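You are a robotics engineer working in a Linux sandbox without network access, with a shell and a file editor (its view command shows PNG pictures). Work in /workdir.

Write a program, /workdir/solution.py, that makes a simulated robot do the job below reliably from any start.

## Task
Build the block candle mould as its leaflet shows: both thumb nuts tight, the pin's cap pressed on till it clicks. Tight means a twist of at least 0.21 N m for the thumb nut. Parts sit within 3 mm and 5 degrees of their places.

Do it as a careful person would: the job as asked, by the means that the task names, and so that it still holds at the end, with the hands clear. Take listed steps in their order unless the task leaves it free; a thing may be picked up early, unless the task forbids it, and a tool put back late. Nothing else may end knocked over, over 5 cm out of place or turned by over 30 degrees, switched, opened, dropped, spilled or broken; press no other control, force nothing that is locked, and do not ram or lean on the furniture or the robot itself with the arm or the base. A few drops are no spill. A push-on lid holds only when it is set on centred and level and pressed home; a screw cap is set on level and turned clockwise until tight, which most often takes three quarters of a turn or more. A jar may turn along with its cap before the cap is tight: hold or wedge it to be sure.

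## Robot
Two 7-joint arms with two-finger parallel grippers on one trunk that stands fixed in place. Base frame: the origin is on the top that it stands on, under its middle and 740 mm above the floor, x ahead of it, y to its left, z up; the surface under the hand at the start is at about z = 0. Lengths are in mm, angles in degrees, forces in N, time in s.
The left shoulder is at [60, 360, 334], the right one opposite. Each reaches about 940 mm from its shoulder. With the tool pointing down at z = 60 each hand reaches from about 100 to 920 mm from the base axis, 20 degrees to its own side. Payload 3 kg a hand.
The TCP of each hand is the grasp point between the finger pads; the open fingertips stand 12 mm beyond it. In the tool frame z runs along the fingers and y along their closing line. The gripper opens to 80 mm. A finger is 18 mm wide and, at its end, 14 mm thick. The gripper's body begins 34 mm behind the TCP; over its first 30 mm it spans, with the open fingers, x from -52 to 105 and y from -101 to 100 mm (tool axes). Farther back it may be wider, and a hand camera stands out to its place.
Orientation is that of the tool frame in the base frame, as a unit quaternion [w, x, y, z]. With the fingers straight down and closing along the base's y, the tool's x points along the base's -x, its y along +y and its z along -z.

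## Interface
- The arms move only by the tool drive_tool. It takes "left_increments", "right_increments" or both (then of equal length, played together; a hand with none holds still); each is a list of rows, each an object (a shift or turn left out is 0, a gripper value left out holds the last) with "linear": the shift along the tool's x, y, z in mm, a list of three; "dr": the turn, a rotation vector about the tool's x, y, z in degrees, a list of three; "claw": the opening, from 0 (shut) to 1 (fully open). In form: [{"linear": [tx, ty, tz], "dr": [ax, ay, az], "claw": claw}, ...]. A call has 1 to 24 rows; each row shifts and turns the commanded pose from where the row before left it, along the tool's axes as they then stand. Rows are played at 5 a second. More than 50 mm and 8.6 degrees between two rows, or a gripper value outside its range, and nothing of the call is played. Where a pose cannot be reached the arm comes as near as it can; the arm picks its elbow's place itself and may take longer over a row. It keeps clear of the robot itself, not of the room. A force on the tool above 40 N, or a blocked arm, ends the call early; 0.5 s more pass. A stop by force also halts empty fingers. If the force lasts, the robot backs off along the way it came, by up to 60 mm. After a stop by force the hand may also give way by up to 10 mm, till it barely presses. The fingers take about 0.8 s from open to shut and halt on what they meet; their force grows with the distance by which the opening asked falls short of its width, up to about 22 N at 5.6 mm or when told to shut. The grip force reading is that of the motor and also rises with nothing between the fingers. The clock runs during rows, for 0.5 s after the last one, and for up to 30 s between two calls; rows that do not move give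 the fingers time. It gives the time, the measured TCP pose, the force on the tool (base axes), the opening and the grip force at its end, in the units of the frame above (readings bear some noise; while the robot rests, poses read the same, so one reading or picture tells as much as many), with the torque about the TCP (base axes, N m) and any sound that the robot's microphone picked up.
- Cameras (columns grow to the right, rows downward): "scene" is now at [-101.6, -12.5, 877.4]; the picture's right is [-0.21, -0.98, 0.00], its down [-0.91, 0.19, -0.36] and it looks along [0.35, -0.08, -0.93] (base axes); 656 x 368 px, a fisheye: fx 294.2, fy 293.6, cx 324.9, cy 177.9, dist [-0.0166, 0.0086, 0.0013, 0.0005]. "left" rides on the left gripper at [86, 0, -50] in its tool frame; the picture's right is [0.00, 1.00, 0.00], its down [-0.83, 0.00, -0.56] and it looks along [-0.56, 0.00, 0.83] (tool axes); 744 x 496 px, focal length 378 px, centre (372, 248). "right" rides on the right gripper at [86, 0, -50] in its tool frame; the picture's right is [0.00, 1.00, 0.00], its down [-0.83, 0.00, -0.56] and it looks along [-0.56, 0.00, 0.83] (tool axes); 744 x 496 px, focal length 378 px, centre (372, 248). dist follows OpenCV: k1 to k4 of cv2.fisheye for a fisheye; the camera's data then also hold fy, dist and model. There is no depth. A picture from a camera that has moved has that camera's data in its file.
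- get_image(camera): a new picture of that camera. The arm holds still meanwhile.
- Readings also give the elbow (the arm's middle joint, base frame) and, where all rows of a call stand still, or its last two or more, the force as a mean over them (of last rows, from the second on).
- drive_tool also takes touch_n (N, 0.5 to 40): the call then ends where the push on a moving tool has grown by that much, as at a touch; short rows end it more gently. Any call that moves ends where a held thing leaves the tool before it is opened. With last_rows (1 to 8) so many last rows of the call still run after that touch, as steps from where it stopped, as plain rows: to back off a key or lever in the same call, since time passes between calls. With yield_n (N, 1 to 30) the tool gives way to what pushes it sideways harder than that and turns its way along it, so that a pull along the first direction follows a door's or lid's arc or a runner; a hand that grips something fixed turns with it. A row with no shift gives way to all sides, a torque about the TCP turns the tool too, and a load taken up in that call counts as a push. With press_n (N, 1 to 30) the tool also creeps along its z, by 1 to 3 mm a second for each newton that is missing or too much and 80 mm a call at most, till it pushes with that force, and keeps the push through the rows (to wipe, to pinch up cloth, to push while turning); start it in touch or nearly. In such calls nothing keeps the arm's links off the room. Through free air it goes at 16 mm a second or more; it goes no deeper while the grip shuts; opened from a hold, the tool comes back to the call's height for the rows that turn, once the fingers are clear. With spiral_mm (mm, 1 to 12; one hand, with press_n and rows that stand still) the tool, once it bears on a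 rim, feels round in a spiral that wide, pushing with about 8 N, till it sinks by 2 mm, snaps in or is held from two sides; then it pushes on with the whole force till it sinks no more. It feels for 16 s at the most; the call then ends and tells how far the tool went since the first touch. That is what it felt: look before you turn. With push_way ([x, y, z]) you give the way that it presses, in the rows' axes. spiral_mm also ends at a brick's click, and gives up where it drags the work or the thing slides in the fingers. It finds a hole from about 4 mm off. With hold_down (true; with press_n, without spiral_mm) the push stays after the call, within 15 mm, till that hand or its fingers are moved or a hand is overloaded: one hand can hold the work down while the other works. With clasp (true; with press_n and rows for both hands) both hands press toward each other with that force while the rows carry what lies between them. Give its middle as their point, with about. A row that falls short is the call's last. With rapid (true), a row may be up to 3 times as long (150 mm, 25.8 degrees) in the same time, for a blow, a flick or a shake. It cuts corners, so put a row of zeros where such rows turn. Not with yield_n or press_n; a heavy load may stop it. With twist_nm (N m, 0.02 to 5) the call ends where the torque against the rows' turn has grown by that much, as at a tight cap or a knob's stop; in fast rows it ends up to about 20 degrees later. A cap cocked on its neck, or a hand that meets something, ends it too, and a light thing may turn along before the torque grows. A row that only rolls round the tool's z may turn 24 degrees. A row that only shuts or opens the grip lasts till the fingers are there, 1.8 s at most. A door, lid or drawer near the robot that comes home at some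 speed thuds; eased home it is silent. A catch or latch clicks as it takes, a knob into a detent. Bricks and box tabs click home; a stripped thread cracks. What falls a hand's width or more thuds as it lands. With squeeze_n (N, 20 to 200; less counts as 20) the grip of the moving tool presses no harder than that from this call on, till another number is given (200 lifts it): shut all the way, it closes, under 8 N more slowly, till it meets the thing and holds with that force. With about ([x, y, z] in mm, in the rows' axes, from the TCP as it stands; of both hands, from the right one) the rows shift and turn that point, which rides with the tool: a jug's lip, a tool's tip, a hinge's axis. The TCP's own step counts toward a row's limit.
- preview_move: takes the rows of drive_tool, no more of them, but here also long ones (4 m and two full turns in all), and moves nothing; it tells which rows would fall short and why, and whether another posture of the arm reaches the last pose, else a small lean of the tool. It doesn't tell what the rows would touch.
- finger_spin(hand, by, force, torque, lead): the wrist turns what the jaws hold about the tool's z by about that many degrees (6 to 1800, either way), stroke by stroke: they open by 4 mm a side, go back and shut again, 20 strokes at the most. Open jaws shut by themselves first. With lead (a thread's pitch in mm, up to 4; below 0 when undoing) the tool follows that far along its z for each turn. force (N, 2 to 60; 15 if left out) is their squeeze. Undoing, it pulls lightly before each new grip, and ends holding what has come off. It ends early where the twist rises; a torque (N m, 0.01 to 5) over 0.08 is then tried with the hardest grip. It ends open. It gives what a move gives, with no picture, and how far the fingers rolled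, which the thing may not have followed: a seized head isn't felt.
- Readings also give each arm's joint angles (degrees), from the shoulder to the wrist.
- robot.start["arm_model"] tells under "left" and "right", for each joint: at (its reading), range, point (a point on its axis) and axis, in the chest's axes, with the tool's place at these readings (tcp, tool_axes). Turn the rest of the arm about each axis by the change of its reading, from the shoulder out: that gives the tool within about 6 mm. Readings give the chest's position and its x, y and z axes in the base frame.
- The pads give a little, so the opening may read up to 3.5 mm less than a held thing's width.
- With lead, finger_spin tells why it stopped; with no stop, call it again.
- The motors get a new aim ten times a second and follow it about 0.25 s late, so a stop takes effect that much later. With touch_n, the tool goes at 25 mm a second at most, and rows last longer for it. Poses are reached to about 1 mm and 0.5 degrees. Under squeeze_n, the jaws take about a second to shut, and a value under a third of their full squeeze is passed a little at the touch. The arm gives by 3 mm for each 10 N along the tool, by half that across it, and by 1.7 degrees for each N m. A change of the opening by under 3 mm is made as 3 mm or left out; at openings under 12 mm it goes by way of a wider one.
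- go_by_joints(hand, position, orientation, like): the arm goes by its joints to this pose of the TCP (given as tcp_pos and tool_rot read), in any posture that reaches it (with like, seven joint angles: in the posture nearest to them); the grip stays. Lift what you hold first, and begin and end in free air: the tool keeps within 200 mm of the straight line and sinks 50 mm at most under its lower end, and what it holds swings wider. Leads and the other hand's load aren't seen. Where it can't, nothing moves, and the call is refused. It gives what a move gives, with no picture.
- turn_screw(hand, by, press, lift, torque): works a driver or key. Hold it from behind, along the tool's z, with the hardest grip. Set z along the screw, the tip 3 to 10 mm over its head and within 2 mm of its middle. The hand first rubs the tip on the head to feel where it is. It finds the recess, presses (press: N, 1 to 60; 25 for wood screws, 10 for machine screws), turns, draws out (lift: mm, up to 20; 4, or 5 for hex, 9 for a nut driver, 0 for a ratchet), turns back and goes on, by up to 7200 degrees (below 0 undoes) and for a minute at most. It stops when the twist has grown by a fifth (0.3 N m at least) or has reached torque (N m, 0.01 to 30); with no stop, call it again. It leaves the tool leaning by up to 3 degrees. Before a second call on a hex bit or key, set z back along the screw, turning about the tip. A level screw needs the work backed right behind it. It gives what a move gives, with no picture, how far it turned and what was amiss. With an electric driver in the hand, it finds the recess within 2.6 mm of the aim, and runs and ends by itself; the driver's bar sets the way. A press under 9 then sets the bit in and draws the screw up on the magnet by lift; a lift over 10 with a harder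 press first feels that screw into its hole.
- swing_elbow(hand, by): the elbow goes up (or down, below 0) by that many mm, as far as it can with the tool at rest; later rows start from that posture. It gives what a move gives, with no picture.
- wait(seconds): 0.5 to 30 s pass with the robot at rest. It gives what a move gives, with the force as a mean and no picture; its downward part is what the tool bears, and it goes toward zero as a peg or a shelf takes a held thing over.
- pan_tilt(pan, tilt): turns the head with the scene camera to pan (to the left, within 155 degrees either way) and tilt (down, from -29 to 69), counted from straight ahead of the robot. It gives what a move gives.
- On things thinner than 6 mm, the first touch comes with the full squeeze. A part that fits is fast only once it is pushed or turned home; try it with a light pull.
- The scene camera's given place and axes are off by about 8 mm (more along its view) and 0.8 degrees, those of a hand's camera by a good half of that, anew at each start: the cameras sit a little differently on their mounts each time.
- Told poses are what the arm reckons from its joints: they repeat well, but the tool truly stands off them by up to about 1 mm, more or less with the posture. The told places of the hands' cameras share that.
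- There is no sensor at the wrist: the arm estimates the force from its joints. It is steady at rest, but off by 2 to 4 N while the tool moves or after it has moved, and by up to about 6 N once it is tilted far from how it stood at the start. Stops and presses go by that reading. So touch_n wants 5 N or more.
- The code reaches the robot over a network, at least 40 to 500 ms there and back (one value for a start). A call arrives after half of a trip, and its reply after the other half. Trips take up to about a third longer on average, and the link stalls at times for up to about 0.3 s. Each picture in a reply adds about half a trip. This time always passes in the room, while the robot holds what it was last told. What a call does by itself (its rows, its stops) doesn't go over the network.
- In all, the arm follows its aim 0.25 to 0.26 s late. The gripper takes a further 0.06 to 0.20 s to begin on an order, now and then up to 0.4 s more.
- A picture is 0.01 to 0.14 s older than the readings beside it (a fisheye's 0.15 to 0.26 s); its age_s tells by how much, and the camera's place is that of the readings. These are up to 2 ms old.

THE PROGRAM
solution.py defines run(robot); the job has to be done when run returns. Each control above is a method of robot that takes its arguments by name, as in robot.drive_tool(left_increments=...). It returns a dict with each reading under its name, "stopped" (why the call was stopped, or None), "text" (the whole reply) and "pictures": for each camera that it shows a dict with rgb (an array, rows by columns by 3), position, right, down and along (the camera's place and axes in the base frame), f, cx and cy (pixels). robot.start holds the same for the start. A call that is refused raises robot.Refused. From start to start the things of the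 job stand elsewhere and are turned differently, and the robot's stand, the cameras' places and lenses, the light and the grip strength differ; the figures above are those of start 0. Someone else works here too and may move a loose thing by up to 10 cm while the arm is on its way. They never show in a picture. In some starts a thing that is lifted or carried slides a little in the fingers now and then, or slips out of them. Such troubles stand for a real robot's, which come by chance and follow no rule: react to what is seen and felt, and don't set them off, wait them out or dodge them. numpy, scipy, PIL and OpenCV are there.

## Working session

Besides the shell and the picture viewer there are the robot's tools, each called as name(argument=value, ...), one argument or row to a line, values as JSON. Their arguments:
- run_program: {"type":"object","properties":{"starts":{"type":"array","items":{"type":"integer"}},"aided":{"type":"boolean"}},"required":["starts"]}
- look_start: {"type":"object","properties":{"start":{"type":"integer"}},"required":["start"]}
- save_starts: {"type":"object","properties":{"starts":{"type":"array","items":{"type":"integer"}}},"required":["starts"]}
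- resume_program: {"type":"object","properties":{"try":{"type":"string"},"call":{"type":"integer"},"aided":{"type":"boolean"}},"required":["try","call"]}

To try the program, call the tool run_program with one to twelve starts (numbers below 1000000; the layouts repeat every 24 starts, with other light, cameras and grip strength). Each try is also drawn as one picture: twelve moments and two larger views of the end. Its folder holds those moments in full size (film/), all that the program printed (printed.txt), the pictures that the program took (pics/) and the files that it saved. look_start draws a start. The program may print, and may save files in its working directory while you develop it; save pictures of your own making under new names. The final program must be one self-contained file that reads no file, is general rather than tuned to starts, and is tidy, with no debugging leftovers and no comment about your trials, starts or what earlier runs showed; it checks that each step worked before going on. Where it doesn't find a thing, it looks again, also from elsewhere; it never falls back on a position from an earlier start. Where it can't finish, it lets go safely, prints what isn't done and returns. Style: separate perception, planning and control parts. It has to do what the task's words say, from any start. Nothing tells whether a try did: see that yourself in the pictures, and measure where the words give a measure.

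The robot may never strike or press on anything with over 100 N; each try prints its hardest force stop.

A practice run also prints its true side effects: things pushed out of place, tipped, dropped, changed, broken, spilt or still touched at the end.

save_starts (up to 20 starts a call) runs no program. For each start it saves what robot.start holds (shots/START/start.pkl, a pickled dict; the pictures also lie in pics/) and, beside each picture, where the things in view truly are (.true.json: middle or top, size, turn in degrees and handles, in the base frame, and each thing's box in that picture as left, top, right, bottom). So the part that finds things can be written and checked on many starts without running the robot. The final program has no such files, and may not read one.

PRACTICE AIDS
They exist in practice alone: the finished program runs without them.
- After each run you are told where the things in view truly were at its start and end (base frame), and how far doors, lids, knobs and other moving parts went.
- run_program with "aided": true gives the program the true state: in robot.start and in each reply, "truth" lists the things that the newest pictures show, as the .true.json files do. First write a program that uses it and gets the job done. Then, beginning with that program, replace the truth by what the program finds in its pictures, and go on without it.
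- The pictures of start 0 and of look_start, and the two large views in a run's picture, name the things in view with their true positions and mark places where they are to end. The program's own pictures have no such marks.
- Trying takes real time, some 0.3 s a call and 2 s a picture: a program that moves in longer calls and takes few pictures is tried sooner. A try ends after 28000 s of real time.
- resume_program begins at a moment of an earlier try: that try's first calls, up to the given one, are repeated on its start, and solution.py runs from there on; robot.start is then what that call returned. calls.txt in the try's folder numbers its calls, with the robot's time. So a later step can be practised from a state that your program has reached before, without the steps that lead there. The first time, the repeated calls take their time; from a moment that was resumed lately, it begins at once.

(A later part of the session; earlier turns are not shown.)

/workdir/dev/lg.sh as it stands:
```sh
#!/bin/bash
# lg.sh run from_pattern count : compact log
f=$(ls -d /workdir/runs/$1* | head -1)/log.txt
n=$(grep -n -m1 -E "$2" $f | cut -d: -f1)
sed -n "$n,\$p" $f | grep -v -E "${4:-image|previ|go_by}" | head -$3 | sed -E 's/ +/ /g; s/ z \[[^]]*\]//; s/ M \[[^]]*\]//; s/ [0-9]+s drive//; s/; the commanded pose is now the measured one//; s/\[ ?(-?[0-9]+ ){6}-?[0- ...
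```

run_program(
  starts=[2,19,12,9],
  aided=true,
)

```text
start 2: the program ran to its end; ended at 259 s after 135 calls; force stops 0; side effects: none; picture: runs/042_start2/film.png
truly, at the start (base frame, mm): mould base middle [385.0, -112.0, 69.0], turned 91.0 degrees; mould pad middle [167.0, -217.0, 7.0], turned -82.0 degrees; corner post middle [456.0, 151.0, 55.0], turned -86.0 degrees; corner post middle [460.0, 101.0, 55.0], turned -86.0 degrees; corner post middle [406.0, 147.0, 55.0], turned -86.0 degrees; corner post middle [410.0, 97.0, 55.0], turned -86.0 degrees; fluted mould wall middle [359.0, 118.0, 48.0], turned -86.0 degrees; fluted mould wall middle [321.0, 115.0, 48.0], turned -86.0 degrees; smooth mould wall middle [283.0, 112.0, 48.0], turned -86.0 degrees; smooth mould wall middle [245.0, 110.0, 48.0], turned -86.0 degrees; top frame middle [393.0, -332.0, 17.0], turned -80.0 degrees; centring bar middle [306.0, -347.0, 16.0], turned -80.0 degrees; thumb nut middle [156.0, -146.0, 7.0], turned -146.0 degrees; thumb nut middle [284.0, -118.0, 7.0], turned -96.0 degrees; mould leaflet middle [628.0, -55.0, 133.0], turned -92.0 degrees; light switch rocker middle [785.0, -250.0, 453.0], turned to 7.0 degrees (shut -7.0, open 7.0)
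truly, at the end (base frame, mm): mould base middle [385.0, -112.0, 69.0], turned 91.0 degrees; mould pad middle [167.0, -217.0, 7.0], turned -82.0 degrees; wick pin middle [439.0, 48.0, 64.0], turned 94.0 degrees; corner post middle [410.0, 97.0, 55.0], turned -86.0 degrees; fluted mould wall middle [149.0, -26.0, 2.0], turned -52.0 degrees; fluted mould wall middle [321.0, 115.0, 48.0], turned -86.0 degrees; smooth mould wall middle [283.0, 112.0, 48.0], turned -86.0 degrees; smooth mould wall middle [245.0, 110.0, 48.0], turned -86.0 degrees; top frame middle [393.0, -332.0, 17.0], turned -80.0 degrees; centring bar middle [306.0, -347.0, 16.0], turned -80.0 degrees; thumb nut middle [156.0, -146.0, 7.0], turned -146.0 degrees; thumb nut middle [284.0, -118.0, 7.0], turned -96.0 degrees; pin cap middle [231.0, -212.0, 8.0], turned -80.0 degrees; parts block middle [357.0, 92.0, 9.0], turned -86.0 degrees; blue interlocking candle middle [241.0, 258.0, 17.0], turned -4.0 degrees; purple interlocking candle middle [240.0, 335.0, 17.0], turned 89.0 degrees
truly, parts that move: light switch rocker turns from -7 (shut) to 7 (open) degrees: 7 at the start, 7 to 7 on the way, 7 at the end
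The fluted wall is 12 mm from its last place and tilted by 90 degrees.
The fluted wall is 65 mm from its last place and tilted by 90 degrees.
The fluted wall is 99 mm from its last place and tilted by 90 degrees.
ve([thing], b.scene.vacant(kind)); b.carry_out(move)
                                                          ~~~~~~~~~~~^^^^^^
  File "solution.py", line 2226, in carry_out
    log('MOVE', move.thing.kind.name, move.bring.side, 'at', move.hold.pose[:3, 3], 'lean', round(tilt_of(move.hold.pose @ FINGERS_DOWN)),
                ^^^^^^^^^^
AttributeError: 'NoneType' object has no attribute 'thing'

start 19: the program ran to its end; ended at 388 s after 192 calls; force stops 0; side effects: none; picture: runs/042_start19/film.png
truly, at the start (base frame, mm): mould base middle [349.0, -123.0, 69.0], turned -29.0 degrees; mould pad middle [164.0, -139.0, 7.0], turned -25.0 degrees; corner post middle [330.0, 150.0, 55.0], turned -91.0 degrees; corner post middle [330.0, 100.0, 55.0], turned -91.0 degrees; corner post middle [280.0, 151.0, 55.0], turned -91.0 degrees; corner post middle [280.0, 101.0, 55.0], turned -91.0 degrees; fluted mould wall middle [230.0, 127.0, 48.0], turned -91.0 degrees; fluted mould wall middle [192.0, 127.0, 48.0], turned -91.0 degrees; smooth mould wall middle [154.0, 128.0, 48.0], turned -91.0 degrees; smooth mould wall middle [116.0, 128.0, 48.0], turned -91.0 degrees; top frame middle [402.0, -344.0, 17.0], turned -86.0 degrees; centring bar middle [315.0, -350.0, 16.0], turned -86.0 degrees; thumb nut middle [260.0, -415.0, 7.0], turned -135.0 degrees; thumb nut middle [185.0, -240.0, 7.0], turned 87.0 degrees; white interlocking candle middle [405.0, 248.0, 17.0], turned -85.0 degrees; mould leaflet middle [618.0, -142.0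, 133.0], turned -95.0 degrees
truly, at the end (base frame, mm): mould base middle [349.0, -123.0, 69.0], turned -29.0 degrees; mould pad middle [164.0, -139.0, 7.0], turned -25.0 degrees; wick pin middle [304.0, 49.0, 64.0], turned 89.0 degrees; corner post middle [330.0, 150.0, 55.0], turned -91.0 degrees; corner post middle [330.0, 100.0, 55.0], turned -91.0 degrees; corner post middle [280.0, 151.0, 55.0], turned -91.0 degrees; corner post middle [280.0, 101.0, 55.0], turned -91.0 degrees; fluted mould wall middle [230.0, 127.0, 48.0], turned -91.0 degrees; fluted mould wall middle [192.0, 127.0, 48.0], turned -91.0 degrees; smooth mould wall middle [443.0, 120.0, 2.0], turned -90.0 degrees; smooth mould wall middle [116.0, 128.0, 48.0], turned -91.0 degrees; top frame middle [402.0, -344.0, 17.0], turned -86.0 degrees; centring bar middle [315.0, -350.0, 16.0], turned -86.0 degrees; thumb nut middle [260.0, -415.0, 7.0], turned -135.0 degrees; thumb nut middle [185.0, -240.0, 7.0], turned 87.0 degrees; pin cap middle [261.0, -289.0, 8.0], turned -129.0 degrees
truly, parts that move: light switch rocker turns from -7 (shut) to 7 (open) degrees: 7 at the start, 7 to 7 on the way, 7 at the end
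The smooth wall is 10 mm from its last place and tilted by 90 degrees.
The smooth wall is 115 mm from its last place and tilted by 89 degrees.
The smooth wall is 47 mm from its last place and tilted by 91 degrees.
Giving up: there is no free way for the left arm.
Not done: the pad is not in its place, the pin is not in its place, the post is not in its place, the post is not in its place, the post is not in its place, the post is not in its place, the fluted wall is not in its place, the fluted wall is not in its place, the smooth wall is not in its place, the smooth wall is not in its place, the frame is not in its place, the bar is not in its place, the nut is not in its place, the nut is not in its place, the cap is not in its place.

start 12: the program ran to its end; ended at 284 s after 152 calls; force stops 0; side effects: none; picture: runs/042_start12/film.png
truly, at the start (base frame, mm): mould base middle [387.0, -308.0, 69.0], turned 99.0 degrees; mould pad middle [181.0, -353.0, 7.0], turned 30.0 degrees; corner post middle [364.0, -33.0, 55.0], turned -91.0 degrees; corner post middle [364.0, -83.0, 55.0], turned -91.0 degrees; corner post middle [314.0, -32.0, 55.0], turned -91.0 degrees; corner post middle [314.0, -82.0, 55.0], turned -91.0 degrees; fluted mould wall middle [264.0, -56.0, 48.0], turned -91.0 degrees; fluted mould wall middle [226.0, -56.0, 48.0], turned -91.0 degrees; smooth mould wall middle [188.0, -55.0, 48.0], turned -91.0 degrees; smooth mould wall middle [150.0, -55.0, 48.0], turned -91.0 degrees; top frame middle [408.0, -535.0, 17.0], turned -102.0 degrees; centring bar middle [322.0, -517.0, 16.0], turned -102.0 degrees; thumb nut middle [207.0, -232.0, 7.0], turned 6.0 degrees; frame rest middle [382.0, -530.0, 6.0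], turned -102.0 degrees; mould leaflet middle [607.0, -305.0, 133.0], turned -86.0 degrees; white interlocking candle middle [405.0, 48.0, 17.0], turned -85.0 degrees
truly, at the end (base frame, mm): mould base middle [387.0, -308.0, 69.0], turned 99.0 degrees; mould pad middle [181.0, -353.0, 7.0], turned 30.0 degrees; corner post middle [364.0, -33.0, 55.0], turned -91.0 degrees; corner post middle [364.0, -83.0, 55.0], turned -91.0 degrees; corner post middle [314.0, -33.0, 55.0], turned -1.0 degrees; corner post middle [314.0, -82.0, 55.0], turned -91.0 degrees; fluted mould wall middle [264.0, -56.0, 48.0], turned -91.0 degrees; fluted mould wall middle [226.0, -56.0, 48.0], turned -91.0 degrees; smooth mould wall middle [188.0, -55.0, 48.0], turned -91.0 degrees; smooth mould wall middle [150.0, -55.0, 48.0], turned -91.0 degrees; top frame middle [408.0, -535.0, 17.0], turned -102.0 degrees; centring bar middle [322.0, -517.0, 16.0], turned -102.0 degrees; thumb nut middle [260.0, -205.0, 7.0], turned 6.0 degrees; pin cap middle [241.0, -553.0, 8.0], turned -19.0 degrees
truly, parts that move: light switch rocker turns from -7 (shut) to 7 (open) degrees: 7 at the start, 7 to 7 on the way, 7 at the end
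The post is 107 mm from its last place and tilted by 90 degrees.
Giving up: the nut is not seen where it should be.
Not done: the pad is not in its place, the pin is not in its place, the post is not in its place, the post is not in its place, the post is not in its place, the post is not in its place, the fluted wall is not in its place, the fluted wall is not in its place, the smooth wall is not in its place, the smooth wall is not in its place, the frame is not in its place, the bar is not in its place, the nut is not in its place, the nut is not in its place, the cap is not in its place.

start 9: the program ran to its end; ended at 252 s after 137 calls; force stops 0; side effects: none; picture: runs/042_start9/film.png
truly, at the start (base frame, mm): mould base middle [401.0, -111.0, 69.0], turned -107.0 degrees; mould pad middle [226.0, -301.0, 7.0], turned -64.0 degrees; corner post middle [413.0, 160.0, 55.0], turned -94.0 degrees; corner post middle [410.0, 110.0, 55.0], turned -94.0 degrees; corner post middle [363.0, 163.0, 55.0], turned -94.0 degrees; corner post middle [360.0, 113.0, 55.0], turned -94.0 degrees; fluted mould wall middle [312.0, 141.0, 48.0], turned -94.0 degrees; fluted mould wall middle [274.0, 144.0, 48.0], turned -94.0 degrees; smooth mould wall middle [236.0, 146.0, 48.0], turned -94.0 degrees; smooth mould wall middle [198.0, 148.0, 48.0], turned -94.0 degrees; top frame middle [459.0, -346.0, 17.0], turned -94.0 degrees; centring bar middle [372.0, -340.0, 16.0], turned -94.0 degrees; thumb nut middle [203.0, -106.0, 7.0], turned 23.0 degrees; thumb nut middle [116.0, -229.0, 7.0], turned 43.0 degrees; frame rest middle [434.0, -344.0, 6.0], turned -94.0 degrees; mould leaflet middle [639.0, -115.0, 133.0], turned -92.0 degrees
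truly, at the end (base frame, mm): mould base middle [401.0, -111.0, 69.0], turned -107.0 degrees; mould pad middle [226.0, -301.0, 7.0], turned -64.0 degrees; corner post middle [413.0, 160.0, 55.0], turned -94.0 degrees; corner post middle [410.0, 110.0, 55.0], turned -94.0 degrees; corner post middle [363.0, 163.0, 55.0], turned -94.0 degrees; corner post middle [360.0, 113.0, 55.0], turned -94.0 degrees; fluted mould wall middle [313.0, -83.0, 2.0], turned -26.0 degrees; fluted mould wall middle [274.0, 144.0, 48.0], turned -94.0 degrees; smooth mould wall middle [236.0, 146.0, 48.0], turned -94.0 degrees; smooth mould wall middle [198.0, 148.0, 48.0], turned -94.0 degrees; top frame middle [459.0, -346.0, 17.0], turned -94.0 degrees; centring bar middle [372.0, -340.0, 16.0], turned -94.0 degrees; thumb nut middle [203.0, -106.0, 7.0], turned 23.0 degrees; thumb nut middle [116.0, -229.0, 7.0], turned 43.0 degrees; pin cap middle [252.0, -426.0, 8.0], turned 107.0 degrees; parts block middle [307.0, 115.0, 9.0], turned -94.0 degrees
truly, parts that move: light switch rocker turns from -7 (shut) to 7 (open) degrees: 7 at the start, 7 to 7 on the way, 7 at the end
The fluted wall is 14 mm from its last place and tilted by 91 degrees.
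The fluted wall is 89 mm from its last place and tilted by 90 degrees.
The fluted wall is 101 mm from its last place and tilted by 90 degrees.
ve([thing], b.scene.vacant(kind)); b.carry_out(move)
                                                          ~~~~~~~~~~~^^^^^^
  File "solution.py", line 2226, in carry_out
    log('MOVE', move.thing.kind.name, move.bring.side, 'at', move.hold.pose[:3, 3], 'lean', round(tilt_of(move.hold.pose @ FINGERS_DOWN)),
                ^^^^^^^^^^
AttributeError: 'NoneType' object has no attribute 'thing'
```

```bash
cd /workdir; for s in 2 19 12 9; do echo == $s; grep -E "RESULT|NO ACCESS|^MOVE|sits|gripped" runs/042_start$s/log.txt | sed -E 's/ +/ /g' | cut -c1-120; done; bash dev/lg.sh 042_start2 "^ACCESS" 14 "image|previ|go_by|track"
```

```text
== 2
 gripped 60.1
RESULT pressed [208.9 -55.4 18.9] 3.6936262869163725 [-1.3 1.8 1.2]
RESULT force [ 1. -0.5 4.8] [188.5 -55.1 16.6]
RESULT force [0.4 1.1 5.7] [169.3 -55. 16.8]
RESULT fluted wall 5 asked [-40. 0. 0.] went [-31.9 0.8 0.4]
RESULT pressed [177.4 -55. 16.6] 4.134377146276181 [0.8 0.6 5.9]
RESULT force [ 2.1 -0.9 12.3] [163.7 -40.9 16.5]
RESULT force [2. 0.2 7.4] [149.1 -25.9 16.5]
RESULT fluted wall 10 asked [-28. 28. 0.] went [-28.3 29. -0.1]
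== 19
 gripped 60.2
RESULT pressed [471.2 66.5 15.1] 4.804751283630299 [-2.4 -1.7 7.4]
RESULT force [-0.5 -1.8 4.4] [471.7 85.8 15. ]
RESULT force [-0.5 -4.9 4.7] [471.8 106.2 15.3]
RESULT smooth wall 5 asked [ 0. 40. 0.] went [ 0.9 40.2 -0.3]
RESULT pressed [471.4 108. 15.1] 5.270422197620537 [-2.4 -3.6 11.4]
RESULT force [-3. -3.9 10.4] [485.3 121.8 15.1]
RESULT force [-2.9 -2.9 11. ] [499.8 136.4 15.1]
RESULT smooth wall 10 asked [28. 28. 0.] went [28.4 28.1 0.2]
MOVE smooth wall left at [ 0. 13.42 2.78] lean 115 drop 0 cost 16.7 to [153.54 126.81 6.11] rack
 gripped 59.5
MOVE smooth wall left at [-0.02 13.92 1.01] lean 114 drop 0 cost 17.3 to [153.73 128.28 5. ] rack
MOVE smooth wall left at [-0.02 13.92 1.01] lean 114 drop 0 cost 2.1 to [397. 120. 2.] None
 sits [ 0.55 -1.13 1.28 -0.08 -0.2 -0.11]
== 12
 gripped 18.0
NO ACCESS post
NO ACCESS post
MOVE post right at [ 0. 10.62 25.02] lean 114 drop 0 cost 0.8 to [314.5 -31.54 5.37] rack
 gripped 17.7
MOVE post right at [-0.02 11.83 23.59] lean 114 drop 0 cost 0.1 to [314.5 -31.54 5.37] rack
 sits [ 0.37 -0.34 -0.12 0.3 0.32 0.03]
== 9
 gripped 60.2
RESULT pressed [264.3 -33.3 17.5] 3.8630069270134246 [-0.2 2. 1.1]
RESULT force [-3.6 5. 7.4] [278.1 -46.6 16.1]
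RESULT force [-3.5 3.4 3. ] [292.3 -61.7 16.4]
RESULT fluted wall 5 asked [ 28. -28. 0.] went [ 24.4 -25.2 -0.1]
RESULT pressed [289.9 -58.3 16.5] 4.139735018834555 [-1.6 1.2 6. ]
RESULT force [-3. 4.2 10.1] [303.8 -71.2 16.6]
RESULT force [-4.2 5.6 10.8] [317.7 -85.7 16.3]
RESULT fluted wall 10 asked [ 28. -28. 0.] went [ 22.3 -25.1 0.2]
ACCESS right 0 1.6
71 r 2 p [262.4 75.6 274.7] F [ 0.4 -1.3 1.8] w 0.0 
75 r 1 p [209. -54.9 329.8] F [0.4 2.1 1.8] w 0.0 
78 r 22 p [209.1 -55.1 88.3] F [-0.6 2.1 0.9] w 0.0  
80 r 5 p [208.7 -55.2 50.5] F [-0.9 2.2 1.1] w 0.0 
82 r 9 {'touch_n': 9} p [208.9 -55.6 21.3] F [-1.3 1.4 0.9] w 0.0  
83 r 3 {'press_n': 5} p [208.9 -55.4 18.9] F [-1.3 1.8 1.2] w 0.0 
RESULT pressed [208.9 -55.4 18.9] 3.6936262869163725 [-1.3 1.8 1.2]
84 r 8 {'press_n': 5} p [188.5 -55.1 16.6] F [ 1. -0.5 4.8] w 0.0  
RESULT force [ 1. -0.5 4.8] [188.5 -55.1 16.6]
85 r 9 {'press_n': 5} p [169.3 -55. 16.8] F [0.4 1.1 5.7] w 0.0  
RESULT force [0.4 1.1 5.7] [169.3 -55. 16.8]
86 r 7 p [168.4 -55. 47.4] F [0.4 1.9 1.3] w 0.0  
87 r 6 p [209.4 -55.7 89.1] F [-1. 1.1 1.1] w 0.0 
```

```bash
cd /workdir; ls; wc -l src/*; ls runs | tail -5
```

```text
__pycache__
dev
log.txt
pics
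runs
shots
solution.py
src
start0
tmp
   169 src/10_geometry.py
   366 src/20_kit.py
   453 src/30_perception.py
   132 src/40_arm_model.py
   421 src/50_planner.py
   275 src/60_control.py
   253 src/70_lookout.py
   365 src/80_job.py
  2434 total
041_start9
042_start12
042_start19
042_start2
042_start9
```

```bash
cd /workdir; cat src/80_job*
```

```text
# ================================================================================================
# The job
# ================================================================================================

TIGHT = 0.21  # N m
PATIENCE = 9.0  # the effort after which a step is given up; each try counts 0.3, and its trouble more
GRIP_PUSH = 23.0  # the hardest push on the cap through the grip; the fingers slip on it beyond that


class Builder:
    """Goes through the leaflet's steps, checks each, and tries again where one did not work."""

    def __init__(self, robot, start):
        self.link, self.scene, self.arms = Link(robot), Scene(), {}
        for side in ARM_COSTS:
            model = ArmModel(start['arm_model'][side], np.array(start['chest position']))
            told_mount = inverse(tool_pose(start, side)) @ camera_pose(start['pictures'][side])
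            self.arms[side] = Arm(self.link, side, model, told_mount)
        self.planner = Planner(self.scene, {side: arm.model for side, arm in self.arms.items()})
        self.pilot = Pilot(self.arms, self.planner)
        self.lookout = Lookout(self.scene, self.planner, self.pilot)
        self.seats, self.roomier, self.effort, self.upset = [], [], Counter(), False

    @property
    def grip(self):
        return next((arm.grip for arm in self.arms.values() if arm.grip), None)

    def build(self):
        if not self.seats:
            self.pilot.begin()
            self.lookout.survey()
            self.seats = leaflet_steps(*self.scene.all_of(BASE))
            checkpoint(self, 'survey')
        self.roomier = self.planner.elbow_room(self.seats[0].on)
        for chore in (self.make_room, self.clear_the_way) * (not self.seats[0].part):
            with contextlib.suppress(GivenUp):
                while not self.attempt(chore):
                    pass
        while due := [seat for seat in self.seats if not seat.done and not self.can_wait(seat)]:
            self.attempt(self.advance, due[0])
            checkpoint(self, due[0])

    def can_wait(self, seat):
        """Whether a nut has been tried so often that the rest of the job is better done without it."""
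        return seat.kind is NUT and self.effort[self.advance, seat] > PATIENCE

    def attempt(self, action, *arguments):
        """Makes one try at something, or else the look round that trouble has called for. Gives whether it is done.

        A way that the robot refused is just planned anew.
        """
        task = action, *arguments
        if self.effort[task] > PATIENCE:
            raise GivenUp('one step has failed too often')
        try:
            if self.upset:
                self.recover()
                return False
            self.effort[task] += 0.3
            action(*arguments)
            return True
        except Trouble as trouble:
            print(f'Trouble: {trouble}.')
            if self.pilot.route:
                self.planner.refused += [self.pilot.route] * trouble.blame
            self.effort[task] += trouble.weight or 0.3 * self.upset
            self.upset |= not isinstance(trouble, Refusal)
            return False

    def recover(self):
        """Takes the hand clear, finds whatever has moved or fallen, and notes which seats have lost their parts."""
        self.withdraw()
        self.lookout.look_round(self.seats)
        for seat in self.seats:
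            if seat.part and seat.misfit(seat.part) > 2:
                print(f'The {seat.kind.name} is no longer in its place.')
                seat.part, seat.fast = None, False
        self.upset = False

    def withdraw(self):
        for arm in self.arms.values():
            if arm.has_lost_part:
                thing, arm.grip = arm.grip.thing, None
                print(f'The {thing.kind.name} is no longer in the fingers.')
                thing.put(upright(*arm.tool[:2, 3]))
                thing.astray = True
                self.scene.things.append(thing)
        self.pilot.leave()

    def wind_up(self):
        """Sets down what is still in a hand, parks the arms, and tells what isn't done."""
        for step in (self.withdraw, self.put_away, self.withdraw, self.pilot.park):
            try:
                step()
            except Trouble as trouble:
                print(f'Trouble: {trouble}.')
        undone = [f'the {seat.kind.name} is not {"fast" if seat.part else "in its place"}'
                  for seat in self.seats if not seat.done] if self.seats else ['nothing is built']
        print(f'Not done: {", ".join(undone)}.' if undone else 'The mould is built.')

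    def clear_the_way(self):
        """Moves the small parts that the mould would shut in, or that lie too near the robot for their last move."""
        for kind in (NUT, CAP):
            seats = [seat for seat in self.seats if seat.kind is kind]
            filled = self.seats[:self.seats.index(seats[0])]
            for thing in [self.grip.thing] if self.grip else self.scene.all_of(kind):
                if thing.kind is kind and (self.grip or not self.planner.direct(thing, seats, None, filled)):
                    move = self.planner.relay(thing, seats, self.grip, filled)
                    if move:
                        self.carry_out(move)

    def advance(self, seat):
        """Does the next thing toward having a part in a seat, and fast."""
        if self.grip and (seat.part or self.grip.thing.kind is not seat.kind):
            self.put_away()
        elif seat.part:
            (self.tighten if seat.kind is NUT else self.push_home)(seat)
        elif not self.accept(seat):
            move = self.next_move(seat)
            if move is None:
                raise NoWay(f'neither arm has a way to take the {seat.kind.name} to its place')
            self.carry_out(move)
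            self.accept(seat)

    def spare(self, kind):
        return [thing for thing in self.scene.all_of(kind) if all(thing is not seat.part for seat in self.seats)]

    def accept(self, seat):
        """Counts a seat as filled if the pictures have shown a part well in it."""
        for thing in self.spare(seat.kind):
            if seat.misfit(thing) <= 1:
                seat.part, thing.place, thing.on = thing, inverse(seat.on.pose) @ thing.anchor, seat.on
        return seat.part is not None

    def next_move(self, seat):
        """Of the parts for a seat, one that is in the hand goes first, and then one that is out of place."""
        if self.grip:
            return self.planner.move([self.grip.thing], [seat], self.grip)
        spare = self.spare(seat.kind)
        strays = [thing for thing in spare if thing.fallen or apart(thing.pose, seat.pose) < 30]
        return self.planner.move(strays, [seat]) or self.planner.move([t for t in spare if t not in strays], [seat])

    def put_away(self):
        """Sets down the part in the hand, if there is one."""
        if self.grip:
            thing, planner = self.grip.thing, self.planner
            move = (planner.direct(thing, planner.free_spots(thing), self.grip)
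                    or planner.direct(thing, planner.bare_spots(thing), self.grip)
                    or planner.tip_over(thing, self.grip))
            if move is None:
                raise NoWay(f'there is no place to set the {thing.kind.name} down')
            self.carry_out(move)

    def carry_out(self, move):
        log('MOVE', move.thing.kind.name, move.bring.side, 'at', move.hold.pose[:3, 3], 'lean', round(tilt_of(move.hold.pose @ FINGERS_DOWN)),
            'drop', move.drop, 'cost', round(move.cost, 1), 'to', move.seat.pose[:3, 3], move.seat.on and move.seat.on.kind.name)
        arm = self.ready(move.bring.side)
        if not arm.grip:
            self.fetch(arm, move)
            if arm.grip.hold is not move.hold:
                return self.carry_out(self.planner.move([move.thing], [move.seat], arm.grip) or move)
        self.pilot.enter(move.bring)
        if move.seat.on:
            self.fit_in(arm, move)
        else:
            self.set_down(arm, move)
        self.let_go(arm, move)

    def ready(self, side):
        """An arm, with its camera calibrated on the nearer of the large things."""
        arm = self.arms[side]
        if not arm.calibrated:
            large = self.scene.all_of(BASE) + self.scene.all_of(RACK)
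            self.lookout.calibrate(arm, min(large, key=lambda thing: apart(thing.pose, shift(*arm.model.shoulder))))
        return arm

    def come_down(self, arm, route, thing):
        """Takes the open hand down a route to a thing, and follows the thing in pictures on the way."""
        planned, views = inverse(thing.pose), []
        for pose in (route.above, route.lifted, route.work):
            views.append(arm.look())
            self.lookout.confirm(views, thing)
            aim = shift(*(thing.pose @ planned @ pose)[:3, 3] - pose[:3, 3]) @ pose
            if thing.kind.period:
                aim = turned_like(aim, yaw_of(thing.pose @ planned))
            if pose is route.work:
                arm.glide(aim, pace=4, touch_n=9)
            else:
                arm.glide(aim)
        return views

    def fetch(self, arm, move):
        thing = move.thing
        arm.open(opening_for(move.hold, True))
        self.pilot.enter(move.fetch)
        self.come_down(arm, move.fetch, thing)
        arm.shut()
        log('  gripped', arm.opening)
        if abs(arm.opening - move.hold.width + 1.3) > 2.8:
            width = arm.opening
            arm.open(opening_for(move.hold, True))
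            raise Trouble(f'the fingers closed to {width:.0f} mm on the {thing.kind.name}')
        arm.grip = Grip(arm.side, thing, move.hold, inverse(arm.tool) @ thing.pose, arm.opening)
        self.scene.things.remove(thing)
        self.pilot.leave()
        arm.look()

    def hover(self, arm, move):
        """Brings a part over its seat by sight. Gives the tool's pose with the part in the seat."""
        seat, route, views, aside = move.seat, move.bring, [arm.look()], []
        marks = [seat.on, *(guide.part for guide in seat.guides)]

        def home():
            pose = arm.grip.pose
            if not seat.kind.period:
                pose = pose @ turn(z=yaw_of(inverse(route.work @ pose) @ seat.pose @ move.twin))
            return seat.mouth @ move.twin @ inverse(pose)

        self.lookout.confirm(views, *marks)
        if marks[-1].kind is PIN:  # the part hides the pin's tip, so the hand looks past it from both sides
            arm.glide(route.above)
            for step in (28, -28):
                arm.drive([*between(arm.tool, route.above @ shift(y=step), 10), route.above @ shift(y=step)])
                aside.append(arm.look())
        for height in (None, seat.depth + 15, seat.depth + 6):
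            arm.glide(route.above if height is None else shift(z=height) @ home(), pace=12 if height is None else 6)
            views = [*views[-2:], arm.look()]
            self.lookout.confirm([*aside, *views], *marks)
        return home()

    def fit_in(self, arm, move):
        """Leads a part into its seat, feeling for the way in if it is held up, and down to its place."""
        seat, home, clicks = move.seat, self.hover(arm, move), self.link.clicks
        corners, level = seat.kind.shape.corners, home[2, 3]
        foot = carry(arm.grip.pose @ inverse(move.twin), corners[corners[:, 2] < 4.5] * bool(seat.kind.period))
        arm.glide(shift(z=seat.depth + 1.5) @ home, pace=2)
        arm.approach(shift(z=seat.depth + 1.5) @ home, foot)
        self.probe(arm, level + max(seat.depth - 4.5, -0.5), 3.5 if seat.kind is CAP else 2.5)
        if seat.kind is BAR:  # it has taken the pin's tip, and now goes over the studs
            over_studs = seat.pose @ inverse(seat.mouth) @ home
            arm.drive(between(arm.tool, shift(z=arm.tool[2, 3] - level) @ over_studs, 1))
            self.probe(arm, level + seat.depth - 10.5, 2.5)
        for force in (7, 12):
            arm.sink(level + (move.drop or -3), 3 if move.drop > 5 else 1.5, touch_n=force)
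            left = arm.tool[2, 3] - level - move.drop
            log('  down', round(left, 1))
            if left <= (3.5 if seat.kind is CAP else 2):
                break
        else:
            raise Trouble(f'the {seat.kind.name} stopped {left:.0f} mm above its place')
        if seat.kind is CAP:
            if self.link.clicks == clicks:
                arm.press(level - 2.5, GRIP_PUSH)
            seat.fast = self.link.clicks > clicks

    @staticmethod
    def probe(arm, height, reach):
        """Takes a part through the mouth of its seat, and feels round for it if the part is held up."""
        short = arm.sink(height)
        log('  probe short', round(short, 1))
        if short > 1.8:
            before = arm.tool  # dev
            arm.feel(reach, 8)
            log('  SPIRAL', as_step(inverse(before) @ arm.tool))
            if arm.tool[2, 3] - height > 2.5:
                raise Trouble(f'the {arm.grip.thing.kind.name} is held up at the mouth of its place')

    def set_down(self, arm, move):
        route = move.bring
        arm.glide(route.above)
        arm.glide(route.lifted)
        arm.sink(route.work[2, 3] - 1, 3, touch_n=7)

    def let_go(self, arm, move):
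        thing, seat = move.thing, move.seat
        arm.open(opening_for(move.hold, False))
        arm.grip = None
        thing.put(seat.mouth, seat.on)
        self.scene.things.append(thing)
        if seat.tilt is not None:  # it comes to rest by itself
            thing.astray = True
            self.pilot.leave()
            return self.lookout.hunt(thing, self.seats)
        self.look_back(arm, thing)
        log('  sits', as_step(inverse(seat.pose) @ thing.pose))

    def look_back(self, arm, thing):
        """Takes the hand away, and checks from two heights how a thing was left."""
        try:
            self.pilot.leave('above')
            views = [arm.look()]
            self.pilot.leave()
            self.lookout.confirm([arm.look(), *views], thing)
        except Trouble:
            thing.astray = True
            raise

    def reach(self, part, access):
        """Takes a hand to a part that stays on its ground. Gives the arm, its opening and its latest pictures."""
        if access is None:
            raise NoWay(f'neither arm has room to work on the {part.kind.name}')
        hold, route = access
        log('ACCESS', route.side, round(tilt_of(hold.pose @ FINGERS_DOWN)), round(route.cost, 1))
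        arm, opening = self.ready(route.side), opening_for(hold, False) if hold.width else 0
        arm.open(opening)
        self.pilot.enter(route)
        return arm, opening, self.come_down(arm, route, part.on or part)

    def make_room(self):
        """Slides the empty base a little way out, where it stands too near the robot to be built on."""
        base = self.seats[0].on
        for step in (place - base.pose[:3, 3] * [1, 1, 0] for place in self.roomier):
            if np.linalg.norm(step) < 9:
                return
            access = self.planner.access(base, base.pose, BASE.holds, lambda at: between(at, shift(*step) @ at, 10))
            if access:
                return self.slide(base, step, access)

    def slide(self, base, step, access):
        arm, opening, _ = self.reach(base, access)
        arm.shut()
        log('  gripped', arm.opening, step)
        goal = shift(*step) @ base.pose
        base.put(shift(*arm.haul(step)) @ base.pose)
        arm.open(opening)
        self.look_back(arm, base)
        if apart(base.pose, goal) >= 9:
            raise Trouble('the base did not slide all the way')

    def tighten(self, seat):
        """Screws down a nut that sits on its stud, and checks its twist and its height."""
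        access = self.planner.access(seat.part, shift(z=-THREAD) @ seat.pose, NUT.holds,
                                     lambda work: stroke_poses(seat.pose, work)[1:])
        arm, opening, views = self.reach(seat.part, access)
        gap = self.lookout.gauge(views, seat.part, shift(z=-THREAD) @ seat.pose, THREAD)
        felt = Wrench(arm, seat.pose, opening).tighten(gap, TIGHT + 0.04)
        self.pilot.leave('above')
        gap = self.lookout.gauge([arm.look()], seat.part, shift(z=-THREAD) @ seat.pose, THREAD)
        self.pilot.leave()
        if gap > 2 or not felt:
            raise Trouble(f'a nut stands {gap:.1f} mm over the bar and {"took" if felt else "did not take"} its twist')
        seat.fast = True

    def push_home(self, seat):
        """Presses with the shut fingers on a cap that sits on the pin, till it clicks."""
        clicks = self.link.clicks
        arm, _, _ = self.reach(seat.part, self.planner.access(seat.part, seat.part.pose, CAP_PUSHES))
        level = arm.tool[2, 3] - 4
        arm.sink(level - 1)
        arm.press(level - 4, 36)
        self.pilot.leave()
        seat.fast = self.link.clicks > clicks
        if not seat.fast:
            raise Trouble('the cap did not click')


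def run(robot):
    builder = Builder(robot, robot.start)
    try:
        builder.build()
    except (Impasse, Trouble) as reason:
        print(f'Giving up: {reason}.')
    builder.wind_up()
```

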